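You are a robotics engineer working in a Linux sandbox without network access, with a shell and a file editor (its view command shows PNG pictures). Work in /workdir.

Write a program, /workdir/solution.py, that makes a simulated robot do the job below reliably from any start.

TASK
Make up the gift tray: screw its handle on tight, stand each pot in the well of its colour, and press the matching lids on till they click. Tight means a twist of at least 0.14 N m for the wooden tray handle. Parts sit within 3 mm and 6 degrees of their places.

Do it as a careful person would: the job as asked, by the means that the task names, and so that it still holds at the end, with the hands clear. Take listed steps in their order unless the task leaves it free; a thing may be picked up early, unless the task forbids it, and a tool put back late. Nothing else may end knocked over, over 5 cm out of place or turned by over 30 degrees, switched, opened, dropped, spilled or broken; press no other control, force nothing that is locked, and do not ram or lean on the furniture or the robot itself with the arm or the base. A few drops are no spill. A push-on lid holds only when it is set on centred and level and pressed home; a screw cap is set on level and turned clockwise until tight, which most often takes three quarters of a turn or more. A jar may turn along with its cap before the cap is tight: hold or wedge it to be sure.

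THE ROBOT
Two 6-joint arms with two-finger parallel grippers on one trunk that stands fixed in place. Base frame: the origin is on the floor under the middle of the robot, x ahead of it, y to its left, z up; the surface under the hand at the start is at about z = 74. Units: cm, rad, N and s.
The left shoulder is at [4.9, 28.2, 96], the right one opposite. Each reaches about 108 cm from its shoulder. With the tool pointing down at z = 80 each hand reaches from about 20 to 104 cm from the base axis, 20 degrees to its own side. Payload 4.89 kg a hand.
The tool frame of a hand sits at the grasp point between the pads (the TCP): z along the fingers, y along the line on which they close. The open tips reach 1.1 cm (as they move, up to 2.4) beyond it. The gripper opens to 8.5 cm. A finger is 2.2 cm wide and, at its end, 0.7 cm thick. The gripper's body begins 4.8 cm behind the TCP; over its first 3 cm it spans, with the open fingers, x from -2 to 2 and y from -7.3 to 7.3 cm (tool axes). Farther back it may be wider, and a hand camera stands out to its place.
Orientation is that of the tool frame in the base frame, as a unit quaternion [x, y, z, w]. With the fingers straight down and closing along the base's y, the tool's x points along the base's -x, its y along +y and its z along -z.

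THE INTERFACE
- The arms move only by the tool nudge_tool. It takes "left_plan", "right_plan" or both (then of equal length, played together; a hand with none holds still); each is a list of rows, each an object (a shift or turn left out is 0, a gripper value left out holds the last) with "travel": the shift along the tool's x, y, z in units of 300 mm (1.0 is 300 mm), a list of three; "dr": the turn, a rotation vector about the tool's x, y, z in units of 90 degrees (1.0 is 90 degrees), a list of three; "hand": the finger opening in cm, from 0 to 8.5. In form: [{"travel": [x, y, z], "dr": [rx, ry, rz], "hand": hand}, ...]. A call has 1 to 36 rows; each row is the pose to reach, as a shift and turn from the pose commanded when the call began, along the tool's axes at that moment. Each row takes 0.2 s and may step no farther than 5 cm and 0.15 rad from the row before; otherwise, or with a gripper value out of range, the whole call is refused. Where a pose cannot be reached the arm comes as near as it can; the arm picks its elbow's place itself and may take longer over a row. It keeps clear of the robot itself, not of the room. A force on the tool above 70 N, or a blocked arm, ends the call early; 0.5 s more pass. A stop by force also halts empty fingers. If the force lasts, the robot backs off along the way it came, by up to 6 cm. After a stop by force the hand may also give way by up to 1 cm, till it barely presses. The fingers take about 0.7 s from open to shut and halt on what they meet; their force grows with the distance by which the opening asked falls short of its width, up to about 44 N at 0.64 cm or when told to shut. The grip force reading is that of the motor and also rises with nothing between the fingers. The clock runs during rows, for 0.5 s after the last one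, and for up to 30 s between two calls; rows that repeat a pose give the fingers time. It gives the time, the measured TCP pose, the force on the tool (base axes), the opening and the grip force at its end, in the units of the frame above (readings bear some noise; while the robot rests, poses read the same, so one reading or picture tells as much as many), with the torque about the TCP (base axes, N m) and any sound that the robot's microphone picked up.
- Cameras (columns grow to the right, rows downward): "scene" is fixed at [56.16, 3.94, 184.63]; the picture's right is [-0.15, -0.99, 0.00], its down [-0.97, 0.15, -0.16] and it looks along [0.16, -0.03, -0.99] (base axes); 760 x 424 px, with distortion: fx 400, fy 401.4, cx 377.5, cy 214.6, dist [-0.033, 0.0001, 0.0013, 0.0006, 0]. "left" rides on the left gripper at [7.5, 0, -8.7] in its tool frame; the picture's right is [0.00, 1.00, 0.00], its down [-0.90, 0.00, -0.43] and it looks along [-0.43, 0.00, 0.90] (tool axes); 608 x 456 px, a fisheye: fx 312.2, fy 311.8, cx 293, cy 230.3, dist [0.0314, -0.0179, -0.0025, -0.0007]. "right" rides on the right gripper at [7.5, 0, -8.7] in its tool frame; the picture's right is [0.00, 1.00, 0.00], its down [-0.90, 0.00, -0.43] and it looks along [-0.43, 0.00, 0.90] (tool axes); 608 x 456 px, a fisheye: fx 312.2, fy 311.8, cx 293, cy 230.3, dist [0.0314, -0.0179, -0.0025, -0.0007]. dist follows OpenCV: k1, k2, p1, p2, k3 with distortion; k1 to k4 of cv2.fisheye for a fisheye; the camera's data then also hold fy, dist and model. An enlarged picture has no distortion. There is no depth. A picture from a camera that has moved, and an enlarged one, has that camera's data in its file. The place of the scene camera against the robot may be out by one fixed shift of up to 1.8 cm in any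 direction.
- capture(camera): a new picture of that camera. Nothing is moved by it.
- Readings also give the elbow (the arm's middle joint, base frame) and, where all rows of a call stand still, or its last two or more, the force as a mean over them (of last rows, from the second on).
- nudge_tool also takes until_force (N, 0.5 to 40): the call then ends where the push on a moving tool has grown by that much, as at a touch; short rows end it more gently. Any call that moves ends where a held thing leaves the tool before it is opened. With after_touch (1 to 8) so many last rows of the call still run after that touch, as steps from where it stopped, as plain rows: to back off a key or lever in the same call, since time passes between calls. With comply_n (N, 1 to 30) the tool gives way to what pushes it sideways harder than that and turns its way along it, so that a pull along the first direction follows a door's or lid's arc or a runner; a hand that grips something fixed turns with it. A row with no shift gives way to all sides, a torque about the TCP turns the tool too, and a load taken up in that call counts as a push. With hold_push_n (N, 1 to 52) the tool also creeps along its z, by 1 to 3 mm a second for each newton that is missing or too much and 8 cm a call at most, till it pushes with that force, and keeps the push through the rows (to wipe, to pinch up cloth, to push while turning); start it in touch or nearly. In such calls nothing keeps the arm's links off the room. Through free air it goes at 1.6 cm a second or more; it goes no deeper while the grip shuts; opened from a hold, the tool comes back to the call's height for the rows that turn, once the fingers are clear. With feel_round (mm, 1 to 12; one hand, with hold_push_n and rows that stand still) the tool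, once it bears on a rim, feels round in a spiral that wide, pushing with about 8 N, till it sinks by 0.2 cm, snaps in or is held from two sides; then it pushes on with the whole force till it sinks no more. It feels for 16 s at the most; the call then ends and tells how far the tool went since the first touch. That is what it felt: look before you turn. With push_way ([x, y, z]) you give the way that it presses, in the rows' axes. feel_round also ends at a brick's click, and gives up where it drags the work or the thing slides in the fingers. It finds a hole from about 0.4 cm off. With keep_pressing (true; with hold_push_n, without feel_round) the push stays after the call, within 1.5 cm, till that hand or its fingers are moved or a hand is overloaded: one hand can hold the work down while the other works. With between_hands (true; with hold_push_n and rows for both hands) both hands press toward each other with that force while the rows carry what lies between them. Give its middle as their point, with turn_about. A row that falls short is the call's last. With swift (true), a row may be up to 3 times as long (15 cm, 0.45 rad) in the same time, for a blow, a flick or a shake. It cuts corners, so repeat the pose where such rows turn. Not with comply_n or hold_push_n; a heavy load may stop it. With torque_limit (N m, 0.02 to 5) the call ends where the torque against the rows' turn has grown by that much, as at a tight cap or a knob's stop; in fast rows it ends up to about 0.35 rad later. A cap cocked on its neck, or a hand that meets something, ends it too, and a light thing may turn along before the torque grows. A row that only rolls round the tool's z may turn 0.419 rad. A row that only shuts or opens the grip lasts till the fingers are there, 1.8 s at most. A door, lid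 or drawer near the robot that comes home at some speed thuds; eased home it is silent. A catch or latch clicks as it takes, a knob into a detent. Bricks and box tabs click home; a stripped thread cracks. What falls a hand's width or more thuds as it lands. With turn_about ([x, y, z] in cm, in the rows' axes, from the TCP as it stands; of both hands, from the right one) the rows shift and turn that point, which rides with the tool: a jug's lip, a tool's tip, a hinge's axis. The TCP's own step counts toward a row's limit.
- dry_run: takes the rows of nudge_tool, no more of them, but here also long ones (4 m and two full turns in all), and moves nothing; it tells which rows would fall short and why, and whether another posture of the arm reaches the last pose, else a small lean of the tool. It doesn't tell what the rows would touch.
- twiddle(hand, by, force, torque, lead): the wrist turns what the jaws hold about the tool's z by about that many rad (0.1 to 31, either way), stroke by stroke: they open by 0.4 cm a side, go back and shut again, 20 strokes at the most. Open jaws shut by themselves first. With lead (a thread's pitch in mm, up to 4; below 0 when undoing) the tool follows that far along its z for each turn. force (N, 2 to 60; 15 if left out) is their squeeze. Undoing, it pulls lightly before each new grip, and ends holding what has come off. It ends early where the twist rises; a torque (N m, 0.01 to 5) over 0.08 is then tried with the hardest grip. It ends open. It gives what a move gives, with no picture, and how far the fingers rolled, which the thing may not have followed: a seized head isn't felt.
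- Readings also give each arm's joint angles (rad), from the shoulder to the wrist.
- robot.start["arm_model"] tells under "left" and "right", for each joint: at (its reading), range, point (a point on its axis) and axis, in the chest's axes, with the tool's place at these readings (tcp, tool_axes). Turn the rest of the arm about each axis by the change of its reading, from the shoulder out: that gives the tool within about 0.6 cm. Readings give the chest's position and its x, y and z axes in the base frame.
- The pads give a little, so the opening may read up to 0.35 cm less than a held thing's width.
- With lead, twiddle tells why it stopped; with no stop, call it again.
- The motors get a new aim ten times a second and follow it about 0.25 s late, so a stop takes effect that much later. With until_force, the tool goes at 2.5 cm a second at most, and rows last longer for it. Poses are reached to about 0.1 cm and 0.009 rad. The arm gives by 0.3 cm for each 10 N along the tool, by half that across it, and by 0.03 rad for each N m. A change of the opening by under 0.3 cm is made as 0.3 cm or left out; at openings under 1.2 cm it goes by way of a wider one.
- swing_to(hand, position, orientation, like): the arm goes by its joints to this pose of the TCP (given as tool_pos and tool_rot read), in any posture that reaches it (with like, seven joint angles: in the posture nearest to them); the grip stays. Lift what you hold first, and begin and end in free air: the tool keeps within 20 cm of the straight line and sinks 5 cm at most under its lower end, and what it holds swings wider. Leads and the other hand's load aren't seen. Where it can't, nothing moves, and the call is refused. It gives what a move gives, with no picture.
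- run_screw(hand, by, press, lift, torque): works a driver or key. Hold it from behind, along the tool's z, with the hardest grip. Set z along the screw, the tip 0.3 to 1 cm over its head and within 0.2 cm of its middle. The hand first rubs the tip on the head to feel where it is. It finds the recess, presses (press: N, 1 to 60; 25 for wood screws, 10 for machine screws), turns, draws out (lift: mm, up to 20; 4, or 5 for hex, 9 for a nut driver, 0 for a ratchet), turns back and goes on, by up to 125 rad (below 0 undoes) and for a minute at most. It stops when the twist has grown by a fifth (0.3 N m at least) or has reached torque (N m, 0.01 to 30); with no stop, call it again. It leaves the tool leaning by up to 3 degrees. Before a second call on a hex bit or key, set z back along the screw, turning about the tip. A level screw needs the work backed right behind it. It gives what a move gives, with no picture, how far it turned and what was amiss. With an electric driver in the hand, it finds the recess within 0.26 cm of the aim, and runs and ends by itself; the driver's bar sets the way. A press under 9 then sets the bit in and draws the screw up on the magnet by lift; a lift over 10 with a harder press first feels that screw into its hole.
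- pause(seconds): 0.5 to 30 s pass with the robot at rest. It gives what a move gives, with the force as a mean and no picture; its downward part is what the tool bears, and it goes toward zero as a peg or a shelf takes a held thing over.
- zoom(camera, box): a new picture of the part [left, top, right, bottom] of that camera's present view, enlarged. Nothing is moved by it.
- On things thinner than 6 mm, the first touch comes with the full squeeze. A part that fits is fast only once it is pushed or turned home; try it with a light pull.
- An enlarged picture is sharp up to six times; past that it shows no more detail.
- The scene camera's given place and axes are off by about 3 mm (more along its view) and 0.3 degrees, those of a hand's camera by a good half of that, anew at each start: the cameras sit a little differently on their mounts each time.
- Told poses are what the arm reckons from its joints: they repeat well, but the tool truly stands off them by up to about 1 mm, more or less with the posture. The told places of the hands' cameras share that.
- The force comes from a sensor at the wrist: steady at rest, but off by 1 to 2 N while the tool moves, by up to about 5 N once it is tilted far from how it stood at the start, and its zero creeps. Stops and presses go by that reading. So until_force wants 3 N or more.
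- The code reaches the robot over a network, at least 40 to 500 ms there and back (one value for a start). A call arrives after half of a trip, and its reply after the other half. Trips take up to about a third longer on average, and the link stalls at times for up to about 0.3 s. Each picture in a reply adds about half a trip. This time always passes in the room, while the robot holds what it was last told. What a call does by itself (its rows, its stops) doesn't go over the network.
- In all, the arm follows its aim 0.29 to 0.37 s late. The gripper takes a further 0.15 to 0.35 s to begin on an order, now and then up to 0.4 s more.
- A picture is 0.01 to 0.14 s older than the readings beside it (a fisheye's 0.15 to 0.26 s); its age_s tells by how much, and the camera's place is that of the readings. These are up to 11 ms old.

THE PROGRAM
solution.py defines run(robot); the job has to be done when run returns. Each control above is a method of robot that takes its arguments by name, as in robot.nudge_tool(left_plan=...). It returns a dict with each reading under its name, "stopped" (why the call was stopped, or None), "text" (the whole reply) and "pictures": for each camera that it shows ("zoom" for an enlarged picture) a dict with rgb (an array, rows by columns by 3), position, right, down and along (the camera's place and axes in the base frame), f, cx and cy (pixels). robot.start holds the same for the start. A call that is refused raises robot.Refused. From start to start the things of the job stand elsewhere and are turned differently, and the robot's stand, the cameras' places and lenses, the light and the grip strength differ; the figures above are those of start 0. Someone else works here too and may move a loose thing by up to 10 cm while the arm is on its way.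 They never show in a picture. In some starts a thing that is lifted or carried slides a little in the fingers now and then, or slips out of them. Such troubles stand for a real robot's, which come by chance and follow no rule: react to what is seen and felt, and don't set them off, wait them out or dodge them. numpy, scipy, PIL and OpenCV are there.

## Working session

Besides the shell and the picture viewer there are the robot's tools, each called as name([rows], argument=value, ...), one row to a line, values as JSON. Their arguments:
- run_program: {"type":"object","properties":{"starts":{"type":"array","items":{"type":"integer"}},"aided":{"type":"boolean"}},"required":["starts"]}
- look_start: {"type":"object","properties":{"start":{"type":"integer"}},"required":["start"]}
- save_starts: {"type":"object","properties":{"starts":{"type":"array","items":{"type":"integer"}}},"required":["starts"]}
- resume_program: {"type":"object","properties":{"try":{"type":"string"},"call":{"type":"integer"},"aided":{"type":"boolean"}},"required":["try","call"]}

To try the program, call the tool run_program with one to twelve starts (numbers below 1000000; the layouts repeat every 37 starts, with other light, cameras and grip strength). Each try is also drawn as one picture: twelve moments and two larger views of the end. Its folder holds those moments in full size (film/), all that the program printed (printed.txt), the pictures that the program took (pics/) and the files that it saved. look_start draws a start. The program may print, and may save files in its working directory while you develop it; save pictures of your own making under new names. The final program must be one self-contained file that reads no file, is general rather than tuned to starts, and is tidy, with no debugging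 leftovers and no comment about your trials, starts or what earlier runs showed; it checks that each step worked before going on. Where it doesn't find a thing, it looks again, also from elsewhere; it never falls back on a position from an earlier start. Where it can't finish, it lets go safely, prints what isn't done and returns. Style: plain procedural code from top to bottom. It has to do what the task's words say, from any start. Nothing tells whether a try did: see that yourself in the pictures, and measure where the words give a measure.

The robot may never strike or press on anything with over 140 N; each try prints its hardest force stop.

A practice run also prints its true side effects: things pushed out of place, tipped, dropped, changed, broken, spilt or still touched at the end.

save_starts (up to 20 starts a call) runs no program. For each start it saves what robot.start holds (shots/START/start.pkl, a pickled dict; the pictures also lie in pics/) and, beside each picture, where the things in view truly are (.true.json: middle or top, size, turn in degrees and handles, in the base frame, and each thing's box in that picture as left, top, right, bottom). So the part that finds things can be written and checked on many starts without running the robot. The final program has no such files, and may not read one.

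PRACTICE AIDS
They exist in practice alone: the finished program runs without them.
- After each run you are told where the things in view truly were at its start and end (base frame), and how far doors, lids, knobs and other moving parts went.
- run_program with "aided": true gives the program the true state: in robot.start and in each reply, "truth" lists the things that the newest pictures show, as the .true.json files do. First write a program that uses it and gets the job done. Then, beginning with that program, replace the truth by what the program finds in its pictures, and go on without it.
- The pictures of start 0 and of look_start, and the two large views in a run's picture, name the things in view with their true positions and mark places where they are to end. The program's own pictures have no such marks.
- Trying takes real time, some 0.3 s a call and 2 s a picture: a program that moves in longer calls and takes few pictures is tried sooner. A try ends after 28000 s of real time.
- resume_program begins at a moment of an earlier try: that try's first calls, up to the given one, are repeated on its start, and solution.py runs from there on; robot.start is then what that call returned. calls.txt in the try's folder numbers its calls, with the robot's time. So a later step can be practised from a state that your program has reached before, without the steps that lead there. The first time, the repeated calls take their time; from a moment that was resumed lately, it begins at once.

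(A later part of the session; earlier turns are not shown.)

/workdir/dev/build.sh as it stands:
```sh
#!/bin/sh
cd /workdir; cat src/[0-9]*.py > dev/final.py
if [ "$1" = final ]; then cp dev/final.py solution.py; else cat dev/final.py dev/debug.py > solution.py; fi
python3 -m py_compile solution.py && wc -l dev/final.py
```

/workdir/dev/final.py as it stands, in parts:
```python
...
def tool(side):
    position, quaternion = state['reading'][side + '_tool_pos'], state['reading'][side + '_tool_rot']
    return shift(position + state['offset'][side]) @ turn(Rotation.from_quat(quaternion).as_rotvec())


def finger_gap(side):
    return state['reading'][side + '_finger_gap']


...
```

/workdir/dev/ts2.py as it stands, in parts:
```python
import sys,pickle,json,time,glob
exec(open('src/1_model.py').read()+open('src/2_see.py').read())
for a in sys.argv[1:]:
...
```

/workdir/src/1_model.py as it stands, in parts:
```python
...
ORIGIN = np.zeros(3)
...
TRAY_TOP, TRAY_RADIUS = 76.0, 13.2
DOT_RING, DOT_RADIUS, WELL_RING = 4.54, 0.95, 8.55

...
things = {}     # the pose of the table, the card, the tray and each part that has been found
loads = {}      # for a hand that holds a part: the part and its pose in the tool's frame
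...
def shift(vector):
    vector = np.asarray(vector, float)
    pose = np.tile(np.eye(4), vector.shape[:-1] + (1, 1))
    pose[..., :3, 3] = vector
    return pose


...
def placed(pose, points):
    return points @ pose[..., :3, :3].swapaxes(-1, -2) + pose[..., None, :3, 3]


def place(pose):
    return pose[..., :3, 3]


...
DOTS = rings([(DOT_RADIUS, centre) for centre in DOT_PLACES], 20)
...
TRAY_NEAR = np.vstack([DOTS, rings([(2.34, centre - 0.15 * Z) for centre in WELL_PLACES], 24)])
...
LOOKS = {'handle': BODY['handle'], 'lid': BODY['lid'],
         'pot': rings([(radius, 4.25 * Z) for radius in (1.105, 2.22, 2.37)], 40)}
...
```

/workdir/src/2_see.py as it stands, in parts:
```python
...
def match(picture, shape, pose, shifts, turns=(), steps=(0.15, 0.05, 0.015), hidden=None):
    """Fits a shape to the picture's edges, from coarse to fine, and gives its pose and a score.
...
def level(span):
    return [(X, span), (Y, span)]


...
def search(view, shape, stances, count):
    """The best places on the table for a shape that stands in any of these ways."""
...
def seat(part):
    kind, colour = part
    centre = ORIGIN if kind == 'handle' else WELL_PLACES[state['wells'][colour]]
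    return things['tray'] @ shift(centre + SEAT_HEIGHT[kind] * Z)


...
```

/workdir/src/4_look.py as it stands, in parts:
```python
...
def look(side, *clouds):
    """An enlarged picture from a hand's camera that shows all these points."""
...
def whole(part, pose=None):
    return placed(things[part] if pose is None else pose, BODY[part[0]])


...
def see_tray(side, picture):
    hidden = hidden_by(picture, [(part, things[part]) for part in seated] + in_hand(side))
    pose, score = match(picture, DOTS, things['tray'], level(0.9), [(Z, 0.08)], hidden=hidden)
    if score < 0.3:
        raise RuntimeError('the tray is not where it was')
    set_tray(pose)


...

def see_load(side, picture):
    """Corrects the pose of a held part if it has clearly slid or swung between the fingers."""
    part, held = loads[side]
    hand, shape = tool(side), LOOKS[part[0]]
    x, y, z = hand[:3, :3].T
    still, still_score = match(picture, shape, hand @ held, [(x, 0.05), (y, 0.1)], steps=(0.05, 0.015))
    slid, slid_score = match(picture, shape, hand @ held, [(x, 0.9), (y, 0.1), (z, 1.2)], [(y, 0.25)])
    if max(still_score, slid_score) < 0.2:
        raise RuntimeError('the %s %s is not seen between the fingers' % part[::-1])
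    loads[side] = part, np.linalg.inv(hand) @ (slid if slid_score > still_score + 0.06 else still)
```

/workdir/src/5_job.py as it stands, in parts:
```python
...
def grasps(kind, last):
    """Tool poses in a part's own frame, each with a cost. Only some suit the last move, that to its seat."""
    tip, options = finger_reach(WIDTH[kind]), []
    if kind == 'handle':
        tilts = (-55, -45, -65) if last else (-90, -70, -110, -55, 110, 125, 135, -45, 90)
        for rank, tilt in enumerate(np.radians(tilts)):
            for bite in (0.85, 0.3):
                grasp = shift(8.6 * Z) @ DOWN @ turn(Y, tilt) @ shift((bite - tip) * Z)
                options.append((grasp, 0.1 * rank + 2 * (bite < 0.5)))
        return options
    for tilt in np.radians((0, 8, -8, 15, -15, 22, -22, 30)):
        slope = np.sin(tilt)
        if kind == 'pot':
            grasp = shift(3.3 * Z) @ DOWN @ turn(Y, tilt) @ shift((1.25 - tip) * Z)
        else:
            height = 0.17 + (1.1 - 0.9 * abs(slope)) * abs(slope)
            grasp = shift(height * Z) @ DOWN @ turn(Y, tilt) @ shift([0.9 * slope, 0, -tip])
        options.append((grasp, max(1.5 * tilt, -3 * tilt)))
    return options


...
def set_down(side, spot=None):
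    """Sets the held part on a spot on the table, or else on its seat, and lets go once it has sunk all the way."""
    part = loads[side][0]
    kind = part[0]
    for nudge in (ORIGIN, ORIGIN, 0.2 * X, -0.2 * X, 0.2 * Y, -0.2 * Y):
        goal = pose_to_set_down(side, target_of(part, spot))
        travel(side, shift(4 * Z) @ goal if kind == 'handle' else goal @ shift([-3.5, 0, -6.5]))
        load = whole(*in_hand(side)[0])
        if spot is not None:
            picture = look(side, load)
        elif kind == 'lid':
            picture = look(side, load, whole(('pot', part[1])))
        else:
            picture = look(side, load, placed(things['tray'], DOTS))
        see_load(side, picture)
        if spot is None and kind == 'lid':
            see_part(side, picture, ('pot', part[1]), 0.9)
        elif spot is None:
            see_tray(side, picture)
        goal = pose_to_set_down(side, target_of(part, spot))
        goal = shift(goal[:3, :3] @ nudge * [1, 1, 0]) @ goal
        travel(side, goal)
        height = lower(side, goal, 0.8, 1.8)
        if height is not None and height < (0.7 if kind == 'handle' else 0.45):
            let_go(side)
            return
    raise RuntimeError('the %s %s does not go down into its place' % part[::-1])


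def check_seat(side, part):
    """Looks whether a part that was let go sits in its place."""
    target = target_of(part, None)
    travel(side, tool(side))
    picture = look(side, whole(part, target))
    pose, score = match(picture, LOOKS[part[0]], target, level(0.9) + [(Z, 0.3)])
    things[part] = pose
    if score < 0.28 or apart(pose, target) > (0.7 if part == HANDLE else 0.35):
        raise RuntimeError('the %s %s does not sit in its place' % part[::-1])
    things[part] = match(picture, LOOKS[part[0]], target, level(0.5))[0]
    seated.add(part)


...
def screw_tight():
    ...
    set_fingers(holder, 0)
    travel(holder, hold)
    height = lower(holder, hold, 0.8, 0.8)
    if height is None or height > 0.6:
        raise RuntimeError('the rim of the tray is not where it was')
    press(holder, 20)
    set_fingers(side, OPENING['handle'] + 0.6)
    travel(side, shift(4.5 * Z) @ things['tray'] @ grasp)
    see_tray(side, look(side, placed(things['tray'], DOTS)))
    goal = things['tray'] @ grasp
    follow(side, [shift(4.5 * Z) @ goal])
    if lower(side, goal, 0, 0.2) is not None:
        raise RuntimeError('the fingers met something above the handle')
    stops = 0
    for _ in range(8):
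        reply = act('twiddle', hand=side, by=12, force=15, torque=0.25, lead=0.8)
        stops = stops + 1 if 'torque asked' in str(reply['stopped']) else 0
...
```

```bash
cd /workdir && python3 - <<'E'
s=open('src/1_model.py').read()
s=s.replace("4.54, 0.95, 8.55","4.54, 0.95, 8.52")
open('src/1_model.py','w').write(s)
s=open('src/4_look.py').read()
s=s.replace("pose, score = match(picture, DOTS, things['tray'], level(0.9), [(Z, 0.08)], hidden=hidden)\n    if score < 0.3:","pose, score = match(picture, TRAY_NEAR, things['tray'], level(0.9), [(Z, 0.08)], hidden=hidden)\n    if score < 0.28:")
a=s.index("def see_load")
s=s[:a]+'''def see_load(side, picture):
    """Corrects the pose of a held part if it has clearly slid or swung between the fingers."""
    part, held = loads[side]
    hand, shape = tool(side), LOOKS[part[0]]
    x, y, z = hand[:3, :3].T
    if part[0] == 'pot':
        squeezed = held[1, :3]
        shape = shape - (1 - (finger_gap(side) + 0.08) / 4.74) * np.multiply.outer(shape @ squeezed, squeezed)
    sliding = [(x, 0.9), (y, 0.1), (z, 1.2)]
    fits = [match(picture, shape, hand @ held, [(x, 0.05), (y, 0.1)], steps=(0.05, 0.015)),
            match(picture, shape, hand @ held, sliding),
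            match(picture, shape, hand @ held, sliding, [(y, 0.3)])]
    pose, score = fits[np.argmax([score - doubt for (_, score), doubt in zip(fits, (0, 0.09, 0.17))])]
    if score < 0.22:
        raise RuntimeError('the %s %s is not seen between the fingers' % part[::-1])
    loads[side] = part, np.linalg.inv(hand) @ pose
'''
open('src/4_look.py','w').write(s)
s=open('src/5_job.py').read()
s=s.replace("shift(8.6 * Z)","shift(8.55 * Z)")
s=s.replace("for nudge in (ORIGIN, ORIGIN, 0.2 * X, -0.2 * X, 0.2 * Y, -0.2 * Y):","for ahead, aside in ((0, 0), (0.15, 0), (-0.15, 0), (0, 0.15), (0, -0.15), (0.3, 0), (-0.3, 0)):")
s=s.replace("goal = shift(goal[:3, :3] @ nudge * [1, 1, 0]) @ goal","goal = shift(ahead * np.cross(Z, goal[:3, 1]) + aside * goal[:3, 1]) @ goal")
s=s.replace("picture = look(side, load, placed(things['tray'], DOTS))","picture = look(side, load, whole(part, seat(part))[0], placed(things['tray'], DOTS))")
s=s.replace("""    things[part] = pose
    if score < 0.28 or""","""    things[part] = shift((place(pose) - place(target)) * [1, 1, 0]) @ target
    if score < 0.28 or""")
s=s.replace("""    things[part] = match(picture, LOOKS[part[0]], target, level(0.5))[0]
""","")
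s=s.replace("see_tray(side, look(side, placed(things['tray'], DOTS)))","see_tray(side, look(side, placed(things['tray'], TRAY_NEAR)))")
open('src/5_job.py','w').write(s)
E
dev/build.sh; cat > dev/sum.py <<'E'
import sys,re,glob
for run in sys.argv[1:]:
  for R in sorted(glob.glob(f'/workdir/runs/{run}*')):
    L=open(R+'/log.txt').read().splitlines();out=[];cur=''
    for l in L:
        if l.startswith('FIT_PART'): m=re.findall(r"'(\w+)'",l);out.append(' | '+m[0][0].upper()+m[1][:3])
        elif l.startswith('  plan'): m=l.split();out.append(':'+m[5][0]+(m[-1] if 'tilt' in l else ''))
        elif l.startswith('PLAN_RELAY'): out.append(' RELAY')
        elif 'set_down/lower' in l: out.append('.')
        elif 'home/press' in l: out.append('!' if 'snap' in l else ',')
        elif 'snap' in l: out.append('[snap %s]'%l.split()[0])
        elif 'thud' in l: out.append('[thud %s]'%l.split()[0])
        elif l.startswith('TROUBLE'): out.append(' {'+l.split()[1]+' '+l[l.index('(')+2:-2][:90]+'}')
        elif l.startswith('VIEW') and 'missing []' not in l: out.append(' <'+l[5:l.index('{')][:90]+'>')
        elif re.search(r'g/screw_tight (left|right)',l): out.append(' tw'+l.split(' gap ')[1].split()[2])
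        elif l.startswith('END'): out.append(' '+' '.join(l.split()[:4]))
    print(R.split('/')[-1],''.join(out))
E
python3 dev/sum.py 014
```

```text
1017 dev/final.py
014_start0  | Hwoo:l-55.... tw12.008 tw12.008 tw1.169 tw0.0 | Ppur:l-0.... | Pyel:l-0. | Pblu:l-8. | Pred:l-15. | Pbla:l-22...... {#236 the black pot does not go down into its place}. | Pbla:r15.... | Pwhi:r15...... {#328 the white pot does not go down into its place}. | Pwhi:r-0. | Pora:l-0.... | Pgre:l-0. | Lpur:r-8.,! | Lyel:l-8.,! | Lblu:r-22.,! | Lred:r30 {#514 there is no room to set down the red lid}. | Lred:l-22.,,! | Lbla:r22.,! | Lwhi:r-0.,,! | Lora:r-8.,! | Lgre:r15.,,! END real 1180 1309.8
```

run_program(starts=[1,2,3,4])

```text
start 1: the program ran to its end; ended at 920 s after 445 calls; force stops 0; side effects: none; picture: runs/015_start1/film.png
truly, at the start (base frame, cm): wooden gift tray middle [82.4, 4.1, 75.7], turned -89.0 degrees; red band pot middle [98.2, 37.1, 76.1], turned 71.0 degrees; blue band pot middle [76.9, 35.2, 76.1], turned -43.0 degrees; yellow band pot middle [76.5, 43.5, 76.1], turned -104.0 degrees; purple band pot middle [63.3, 39.9, 76.1], turned -178.0 degrees; green band pot middle [72.3, 25.4, 76.1], turned 0.0 degrees; orange band pot middle [84.0, 23.8, 76.1], turned -159.0 degrees; white band pot middle [58.4, 19.8, 76.1], turned -126.0 degrees; black band pot middle [62.9, 9.3, 76.1], turned -146.0 degrees; red pot lid middle [62.7, 0.0, 74.6], turned -116.0 degrees; blue pot lid middle [71.6, -13.3, 74.6], turned 164.0 degrees; yellow pot lid middle [99.3, -29.9, 74.6], turned -171.0 degrees; purple pot lid middle [66.4, -24.9, 74.6], turned 122.0 degrees; green pot lid middle [59.6, -14.1, 74.6], turned 137.0 degrees; orange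 pot lid middle [82.0, -24.6, 74.6], turned 171.0 degrees; white pot lid middle [68.7, -35.4, 74.6], turned 171.0 degrees
truly, at the end (base frame, cm): wooden gift tray middle [82.5, 4.0, 75.7], turned -89.0 degrees; red band pot middle [74.0, 3.9, 76.8], turned 24.0 degrees; blue band pot middle [76.6, -2.1, 76.8], turned -117.0 degrees; yellow band pot middle [82.5, -4.6, 76.8], turned -106.0 degrees; purple band pot middle [88.6, -1.8, 76.8], turned -164.0 degrees; green band pot middle [90.9, 4.1, 76.8], turned -58.0 degrees; orange band pot middle [88.3, 10.1, 76.8], turned -61.0 degrees; white band pot middle [82.4, 12.6, 76.8], turned -175.0 degrees; black band pot middle [76.5, 9.8, 76.8], turned 168.0 degrees; red pot lid middle [74.0, 3.9, 78.6], turned -138.0 degrees; blue pot lid middle [76.6, -2.1, 78.6], turned 118.0 degrees; yellow pot lid middle [82.5, -4.6, 78.6], turned -174.0 degrees; purple pot lid middle [88.6, -1.8, 78.6], turned -28.0 degrees; green pot lid middle [90.9, 4.1, 78.6], turned -26.0 degrees; orange pot lid middle [88.3, 10.1, 78.6], turned 149.0 degrees; white pot lid middle [82.4, 12.6, 78.6], turned -88.0 degrees
The gift tray is made up.

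start 2: the program ran to its end; ended at 917 s after 460 calls; force stops 0; side effects: none; picture: runs/015_start2/film.png
truly, at the start (base frame, cm): wooden gift tray middle [83.0, -1.1, 75.7], turned -89.0 degrees; red band pot middle [65.2, 27.1, 76.1], turned -129.0 degrees; blue band pot middle [61.5, 16.6, 76.1], turned 111.0 degrees; yellow band pot middle [88.1, 21.5, 76.1], turned -101.0 degrees; purple band pot middle [65.1, 4.5, 76.1], turned 73.0 degrees; green band pot middle [68.3, 38.7, 76.1], turned 80.0 degrees; orange band pot middle [69.9, 18.5, 76.1], turned -1.0 degrees; white band pot middle [77.8, 19.7, 76.1], turned 117.0 degrees; black band pot middle [76.4, 32.6, 76.1], turned 82.0 degrees; red pot lid middle [67.1, -21.8, 74.6], turned -152.0 degrees; blue pot lid middle [91.0, -19.7, 74.6], turned -29.0 degrees; yellow pot lid middle [80.3, -19.8, 74.6], turned -148.0 degrees; purple pot lid middle [81.8, -31.6, 74.6], turned 32.0 degrees; green pot lid middle [65.6, -9.7, 74.6], turned -103.0 degrees; orange pot lid middle [97.4, -30.2, 74.6], turned 31.0 degrees; white pot lid middle [73.2, -36.4, 74.6], turned 10.0 degrees
truly, at the end (base frame, cm): wooden gift tray middle [83.0, -1.0, 75.7], turned -89.0 degrees; red band pot middle [74.4, -1.0, 76.8], turned -140.0 degrees; blue band pot middle [77.0, -7.1, 76.8], turned 59.0 degrees; yellow band pot middle [83.1, -9.4, 76.8], turned -144.0 degrees; purple band pot middle [89.1, -7.0, 76.8], turned 42.0 degrees; green band pot middle [91.4, -0.8, 76.8], turned 132.0 degrees; orange band pot middle [88.8, 5.1, 76.8], turned -44.0 degrees; white band pot middle [83.0, 7.4, 76.8], turned -171.0 degrees; black band pot middle [77.0, 5.0, 76.8], turned 11.0 degrees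; red pot lid middle [74.4, -1.0, 78.6], turned 164.0 degrees; blue pot lid middle [77.0, -7.1, 78.6], turned -104.0 degrees; yellow pot lid middle [83.1, -9.4, 78.6], turned -159.0 degrees; purple pot lid middle [89.1, -7.0, 78.6], turned 81.0 degrees; green pot lid middle [91.4, -0.8, 78.6], turned 162.0 degrees; orange pot lid middle [88.8, 5.1, 78.6], turned 16.0 degrees; white pot lid middle [83.0, 7.4, 78.6], turned 114.0 degrees
The gift tray is made up.

start 3: the program ran to its end; ended at 1609 s after 831 calls; force stops 0; side effects: gift pot green on the floor; picture: runs/015_start3/film.png
truly, at the start (base frame, cm): wooden gift tray middle [79.1, -12.8, 75.7], turned 84.0 degrees; red band pot middle [94.7, 11.8, 76.1], turned -155.0 degrees; blue band pot middle [61.1, 5.9, 76.1], turned 124.0 degrees; yellow band pot middle [92.3, 23.8, 76.1], turned -86.0 degrees; purple band pot middle [69.3, 28.6, 76.1], turned -125.0 degrees; green band pot middle [78.9, 24.2, 76.1], turned 57.0 degrees; orange band pot middle [64.1, 17.4, 76.1], turned -157.0 degrees; white band pot middle [84.0, 16.4, 76.1], turned 76.0 degrees; black band pot middle [74.9, 5.8, 76.1], turned -16.0 degrees; red pot lid middle [65.5, -39.6, 74.6], turned -178.0 degrees; blue pot lid middle [103.2, -44.9, 74.6], turned 140.0 degrees; yellow pot lid middle [73.3, -35.2, 74.6], turned -106.0 degrees; purple pot lid middle [82.4, -30.8, 74.6], turned 179.0 degrees; green pot lid middle [62.7, -31.6, 74.6], turned -86.0 degrees; orange pot lid middle [78.2, -51.0, 74.6], turned -86.0 degrees; white pot lid middle [66.0, -47.5, 74.6], turned 163.0 degrees
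truly, at the end (base frame, cm): wooden gift tray middle [79.0, -12.8, 75.7], turned 83.0 degrees; red band pot middle [87.4, -13.8, 76.8], turned -161.0 degrees; blue band pot middle [85.8, -7.6, 76.8], turned 47.0 degrees; yellow band pot middle [80.0, -4.5, 76.8], turned -68.0 degrees; purple band pot middle [73.7, -6.2, 76.8], turned -131.0 degrees; green band pot middle [113.1, 131.1, 2.2], turned -33.0 degrees; orange band pot middle [72.3, -18.0, 76.8], turned 136.0 degrees; white band pot middle [77.9, -21.3, 76.8], turned 58.0 degrees; black band pot middle [84.3, -19.6, 76.8], turned 7.0 degrees; red pot lid middle [87.7, -14.3, 79.5], turned -11.0 degrees; blue pot lid middle [85.8, -7.6, 78.6], turned 50.0 degrees; yellow pot lid middle [80.0, -4.5, 78.6], turned -53.0 degrees; purple pot lid middle [73.7, -6.2, 78.6], turned 95.0 degrees; green pot lid middle [62.7, -31.6, 74.6], turned -86.0 degrees; orange pot lid middle [72.3, -18.0, 78.6], turned -105.0 degrees; white pot lid middle [77.9, -21.3, 78.6], turned 137.0 degrees
Trying again: the green pot slipped out of the fingers
Trying again: the green pot is not to be seen
Trying again: the green pot is not to be seen
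Trying again: the green pot is not to be seen
Trying again: the green pot is not to be seen
Trying again: the yellow lid is not where it was
Trying again: the red lid slipped out of the fingers
Trying again: the red lid does not sit in its place
Trying again: the red lid is not where it was
Trying again: the red lid is not where it was
Trying again: the red lid is not where it was
Not done: green pot, red lid, green lid

start 4: the program ran to its end; ended at 920 s after 474 calls; force stops 0; side effects: none; picture: runs/015_start4/film.png
truly, at the start (base frame, cm): wooden gift tray middle [84.2, 1.6, 75.7], turned -90.0 degrees; red band pot middle [66.1, 28.8, 76.1], turned -150.0 degrees; blue band pot middle [67.1, 16.5, 76.1], turned 128.0 degrees; yellow band pot middle [92.6, 21.1, 76.1], turned -52.0 degrees; purple band pot middle [74.2, 36.1, 76.1], turned 18.0 degrees; green band pot middle [83.7, 19.7, 76.1], turned -117.0 degrees; orange band pot middle [102.6, 26.8, 76.1], turned -66.0 degrees; white band pot middle [93.0, 34.4, 76.1], turned 141.0 degrees; black band pot middle [71.1, -17.3, 76.1], turned 148.0 degrees; red pot lid middle [64.0, -30.7, 74.6], turned 139.0 degrees; blue pot lid middle [92.7, -20.9, 74.6], turned -170.0 degrees; yellow pot lid middle [80.9, -21.7, 74.6], turned 50.0 degrees; purple pot lid middle [85.1, -33.0, 74.6], turned 101.0 degrees; green pot lid middle [63.9, -6.3, 74.6], turned 110.0 degrees; orange pot lid middle [62.3, -17.1, 74.6], turned -105.0 degrees; white pot lid middle [97.7, -37.0, 74.6], turned 86.0 degrees
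truly, at the end (base frame, cm): wooden gift tray middle [84.2, 1.5, 75.7], turned -90.0 degrees; red band pot middle [75.7, 1.5, 76.8], turned -162.0 degrees; blue band pot middle [78.1, -4.4, 76.8], turned 61.0 degrees; yellow band pot middle [84.1, -7.0, 76.8], turned -28.0 degrees; purple band pot middle [90.2, -4.6, 76.8], turned 9.0 degrees; green band pot middle [92.7, 1.4, 76.8], turned -96.0 degrees; orange band pot middle [90.1, 7.5, 76.8], turned -46.0 degrees; white band pot middle [84.2, 9.9, 76.8], turned -148.0 degrees; black band pot middle [78.2, 7.4, 76.8], turned -157.0 degrees; red pot lid middle [75.7, 1.5, 78.6], turned 132.0 degrees; blue pot lid middle [78.1, -4.4, 78.6], turned 146.0 degrees; yellow pot lid middle [84.1, -7.0, 78.6], turned 26.0 degrees; purple pot lid middle [90.2, -4.6, 78.6], turned 146.0 degrees; green pot lid middle [92.7, 1.4, 78.6], turned -63.0 degrees; orange pot lid middle [90.1, 7.5, 78.6], turned -41.0 degrees; white pot lid middle [84.2, 9.9, 78.6], turned 46.0 degrees
The gift tray is made up.
```

```bash
cd /workdir; python3 dev/sum.py 015; R=runs/015_start3; grep -n -B14 -A3 'slipped' $R/log.txt | cut -c1-230; ls $R/view*.jpg
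```

```text
015_start1  | Hwoo:r-55. tw12.008 tw12.008 tw1.03 tw0.0 | Ppur:l-15. | Pyel:l-0. | Pblu:l-0. | Pred:l-8. | Pbla:l-0. | Pwhi:l-0. | Pora:l-0. | Pgre:l-8. | Lpur:r22.,! | Lyel:r-15.,! | Lblu:r-0.,,! | Lred:l-0.,,! | Lbla:r-0.,! | Lwhi:r30.,! | Lora:r-22.,,! | Lgre:l30.,! END real 819 919.5
015_start2  | Hwoo:r-55. tw12.008 tw12.008 tw1.047 tw0.0 | Ppur:r-8. | Pyel:l22. | Pblu:r-0. | Pred:l-0. | Pbla:l-0. | Pwhi:l-0. | Pora:l-8. | Pgre:l30. | Lpur:r-8.,,! | Lyel:r-0.,,! | Lblu:r-0.,! | Lred:r-0.,! | Lbla:r-0.,! | Lwhi:r22.,! | Lora:r-22.,! | Lgre:r30.,! END real 761 916.8
015_start3  | Hwoo:r-55. tw12.008 tw12.008 tw1.379 tw0.017 | Ppur:l-0. | Pyel:l-0. | Pblu:r-0. | Pred:l-22. | Pbla:r-0. | Pwhi:r-22. | Pora:r-0. | Pgre:l-0 {#221 the green pot slipped out of the fingers}[thud #222] <#227 missing [('pot', 'green')] > <#230 missing [('pot', 'green')] > <#235 missing [('pot', 'green')] > <#241 missing [('pot', 'green')] > <#247 missing [('pot', 'green')] > <#253 missing [('pot', 'green')] > | Pgre {#255 the green pot is not to be seen} <#259 missing [('pot', 'green')] > <#263 missing [('pot', 'green')] > <#269 missing [('pot', 'green')] > <#275 missing [('pot', 'green')] > <#280 missing [('pot', 'green')] > <#286 missing [('pot', 'green')] > | Pgre {#288 the green pot is not to be seen} <#292 missing [('pot', 'green')] > <#296 missing [('pot', 'green')] > <#302 missing [('pot', 'green')] > <#308 missing [('pot', 'green')] > <#313 missing [('pot', 'green')] > <#319 missing [('pot', 'green')] > | Pgre {#321 the green pot is not to be seen} <#325 missing [('pot', 'green')] > <#329 missing [('pot', 'green')] > <#334 missing [('pot', 'green')] > <#340 missing [('pot', 'green')] > <#346 missing [('pot', 'green')] > <#351 missing [('pot', 'green')] > | Pgre {#353 the green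 pot is not to be seen} <#357 missing [('pot', 'green')] > <#361 missing [('pot', 'green')] > <#367 missing [('pot', 'green')] > <#373 missing [('pot', 'green')] > <#379 missing [('pot', 'green')] > <#385 missing [('pot', 'green')] > | Lpur:r-0.,! | Lyel:r-0 {#418 the yellow lid is not where it was} <#424 missing [('pot', 'green')] > <#427 missing [('pot', 'green')] > <#433 missing [('pot', 'green')] > <#439 missing [('pot', 'green')] > <#445 missing [('pot', 'green')] > <#450 missing [('pot', 'green')] > | Lyel:r-0.,! | Lblu:r30.! | Lred:r-0[thud #513] {#513 the red lid slipped out of the fingers} <#520 missing [('pot', 'green')] > <#523 missing [('pot', 'green')] > | Lred:r-0...... {#590 the red lid does not sit in its place} <#596 missing [('pot', 'green'), ('lid', 'red')] > <#600 missing [('pot', 'green')] > <#606 missing [('pot', 'green')] > <#612 missing [('pot', 'green')] > <#617 missing [('pot', 'green')] > <#623 missing [('pot', 'green')] > | Lred:r-0 {#630 the red lid is not where it was} <#637 missing [('pot', 'green'), ('lid', 'red')] > <#641 missing [('pot', 'green')] > <#647 missing [('pot', 'green')] > <#653 missing [('pot', 'green')] > <#659 missing [('pot', 'green')] > <#664 missing [('pot', 'green')] > | Lred:r-0 {#670 the red lid is not where it was} <#677 missing [('pot', 'green'), ('lid', 'red')] > <#681 missing [('pot', 'green')] > <#686 missing [('pot', 'green')] > <#692 missing [('pot', 'green')] > <#698 missing [('pot', 'green')] > <#704 missing [('pot', 'green')] > | Lred:r-0 {#710 the red lid is not where it was} <#717 missing [('pot', 'green'), ('lid', 'red')] > <#721 missing [('pot', 'green')] > <#726 missing [('pot', 'green')] > <#732 missing [('pot', 'green')] > <#738 missing [('pot', 'green')] > <#744 missing [('pot', 'green')] > | Lbla:r-0.,,!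 | Lwhi:r-0.,! | Lora:r-0.,! END real 1196 1608.7
015_start4  | Hwoo:r-55. tw12.008 tw12.008 tw0.681 tw0.017 | Ppur:l-22. | Pyel:l-15. | Pblu:r-0. | Pred:l-0. | Pbla:r-0. | Pwhi:l-0. | Pora:l-22. | Pgre:l30. | Lpur:r-15.,,! | Lyel:r-0.,! | Lblu:r-8.,! | Lred:r-0.,! | Lbla:r-0.,! | Lwhi:r-15.,,! | Lora:l-8.,,! | Lgre:l30.,,! END real 792 919.9
278-  plan ('pot', 'green') cost 1.1 left tilt -0
279-PICK_UP left ('pot', 'green') real 440
280-  #211 511.8 park/travel/follow right [36.06, -46.11, 101.95] F [0.1, 0.3, -0.4] gap 6.0 0.0   
281-  #212 512.7 park/travel/follow right [36.04, -46.01, 101.84] F [0.1, 0.2, -0.4] gap 6.0 0.0   
282-  #213 517.0 pick_up/travel/follow left [78.87, 24.35, 83.03] F [-0.2, 0.6, 0.2] gap 6.04 0.0   
283-  #214 518.3 g/pick_up/set_fingers left [78.85, 24.39, 83.03] F [-0.6, 0.8, 0.8] gap 6.04 0.1   
284-  match #215 see_part score 0.51 [78.93, 24.16, 74.0] z[0.0, 0.0, 1.0] moved [0.03, -0.21, 0.0] 0.0s
285-  #216 519.4 g/pick_up/follow left [78.94, 24.11, 83.05] F [-0.4, 0.8, 0.6] gap 6.04 0.0   
286-  #217 522.2 pick_up/lower/follow left [78.99, 24.16, 78.37] F [-0.7, 0.3, 1.1] gap 6.0 0.0   
287-  match #218 see_part score 0.42 [78.93, 24.16, 74.0] z[0.0, 0.0, 1.0] moved [0.0, 0.0, 0.0] 0.0s
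288-  #219 524.7 g/pick_up/set_fingers left [78.99, 24.16, 78.41] F [-0.9, 0.5, 3.7] gap 4.48 13.0   
289-SET_DOWN left real 451
290-  #220 526.1 set_down/travel/follow left [78.93, 24.19, 88.38] F [-0.5, 0.2, 0.1] gap 4.44 0.7   
291-  #221 526.7 set_down/travel/follow left [78.77, 23.47, 88.4] F [-0.6, 0.3, 0.5] gap 3.96 0.0   stopped in row 1 (left hand): the held thing left the tool; the commanded pose is now the measured one
292:TROUBLE #221 in set_down RuntimeError('the green pot slipped out of the fingers')
293-CLEAR_HANDS real 453
294-  #222 528.6 g/clear_hands/set_fingers left [78.78, 23.47, 88.39] F [-0.6, 0.6, 0.4] gap 5.96 0.2 thud, thud, thud  
295-  #223 532.7 park/travel/follow left [35.99, 45.93, 102.14] F [-0.7, 0.2, 0.5] gap 5.96 0.0   
--
608-FIT_PART ('lid', 'red') real 800
609-  plan ('lid', 'red') cost 1.8 right tilt -0
610-PICK_UP right ('lid', 'red') real 800
611-  #504 1050.0 pick_up/travel/follow right [67.81, -39.37, 83.29] F [-0.2, 0.1, -0.4] gap 0.0 26.1   
612-  #505 1050.9 pick_up/travel/follow right [65.38, -39.86, 83.24] F [-0.2, 0.0, -0.6] gap 0.0 26.2   
613-  #506 1053.0 g/pick_up/set_fingers right [65.4, -39.85, 83.23] F [0.1, 0.2, -0.6] gap 6.52 0.2   
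614-  match #507 see_part score 0.64 [65.51, -39.71, 74.0] z[0.0, 0.0, 1.0] moved [0.09, 0.15, 0.0] 0.0s
615-  #508 1054.1 g/pick_up/follow right [65.48, -39.69, 83.21] F [-0.1, 0.4, -0.3] gap 6.52 0.0   
616-  #509 1058.0 pick_up/lower/follow right [65.51, -39.75, 75.98] F [-0.3, 0.0, -0.3] gap 6.52 0.1   
617-  match #510 see_part score 0.53 [65.57, -39.66, 74.0] z[0.0, 0.0, 1.0] moved [0.06, 0.05, 0.0] 0.0s
618-  #511 1059.8 g/pick_up/set_fingers right [65.49, -39.76, 76.05] F [-0.1, 0.1, 1.7] gap 5.4 18.5   
619-SET_DOWN right real 810
620-  #512 1061.4 set_down/travel/follow right [65.51, -39.68, 90.03] F [0.1, 0.2, -0.9] gap 5.4 18.8   
621-  #513 1063.6 set_down/travel/follow right [76.52, -24.06, 89.99] F [-0.6, -0.3, -0.4] gap 4.88 0.0 thud  stopped in row 8 (right hand): the held thing left the tool; the commanded pose is now the measured one
622:TROUBLE #513 in set_down RuntimeError('the red lid slipped out of the fingers')
623-CLEAR_HANDS real 813
624-  #514 1065.3 g/clear_hands/set_fingers right [76.49, -24.07, 89.96] F [-0.6, -0.1, -0.4] gap 6.08 0.1   
625-  #515 1069.2 park/travel/follow right [35.97, -45.95, 101.75] F [-0.2, 0.2, -0.6] gap 6.08 0.0   
runs/015_start3/view0006.jpg
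runs/015_start3/view0227.jpg
runs/015_start3/view0230.jpg
runs/015_start3/view0235.jpg
runs/015_start3/view0241.jpg
runs/015_start3/view0247.jpg
runs/015_start3/view0253.jpg
runs/015_start3/view0259.jpg
runs/015_start3/view0263.jpg
runs/015_start3/view0269.jpg
runs/015_start3/view0275.jpg
runs/015_start3/view0280.jpg
runs/015_start3/view0286.jpg
runs/015_start3/view0292.jpg
runs/015_start3/view0296.jpg
runs/015_start3/view0302.jpg
runs/015_start3/view0308.jpg
runs/015_start3/view0313.jpg
runs/015_start3/view0319.jpg
runs/015_start3/view0325.jpg
runs/015_start3/view0329.jpg
runs/015_start3/view0334.jpg
runs/015_start3/view0340.jpg
runs/015_start3/view0346.jpg
runs/015_start3/view0351.jpg
runs/015_start3/view0357.jpg
runs/015_start3/view0361.jpg
runs/015_start3/view0367.jpg
runs/015_start3/view0373.jpg
runs/015_start3/view0379.jpg
runs/015_start3/view0385.jpg
runs/015_start3/view0424.jpg
runs/015_start3/view0427.jpg
runs/015_start3/view0433.jpg
runs/015_start3/view0439.jpg
runs/015_start3/view0445.jpg
runs/015_start3/view0450.jpg
runs/015_start3/view0520.jpg
runs/015_start3/view0523.jpg
runs/015_start3/view0529.jpg
runs/015_start3/view0596.jpg
runs/015_start3/view0600.jpg
runs/015_start3/view0606.jpg
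runs/015_start3/view0612.jpg
runs/015_start3/view0617.jpg
runs/015_start3/view0623.jpg
runs/015_start3/view0637.jpg
runs/015_start3/view0641.jpg
runs/015_start3/view0647.jpg
runs/015_start3/view0653.jpg
runs/015_start3/view0659.jpg
runs/015_start3/view0664.jpg
runs/015_start3/view0677.jpg
runs/015_start3/view0681.jpg
runs/015_start3/view0686.jpg
runs/015_start3/view0692.jpg
runs/015_start3/view0698.jpg
runs/015_start3/view0704.jpg
runs/015_start3/view0717.jpg
runs/015_start3/view0721.jpg
runs/015_start3/view0726.jpg
runs/015_start3/view0732.jpg
runs/015_start3/view0738.jpg
runs/015_start3/view0744.jpg
```

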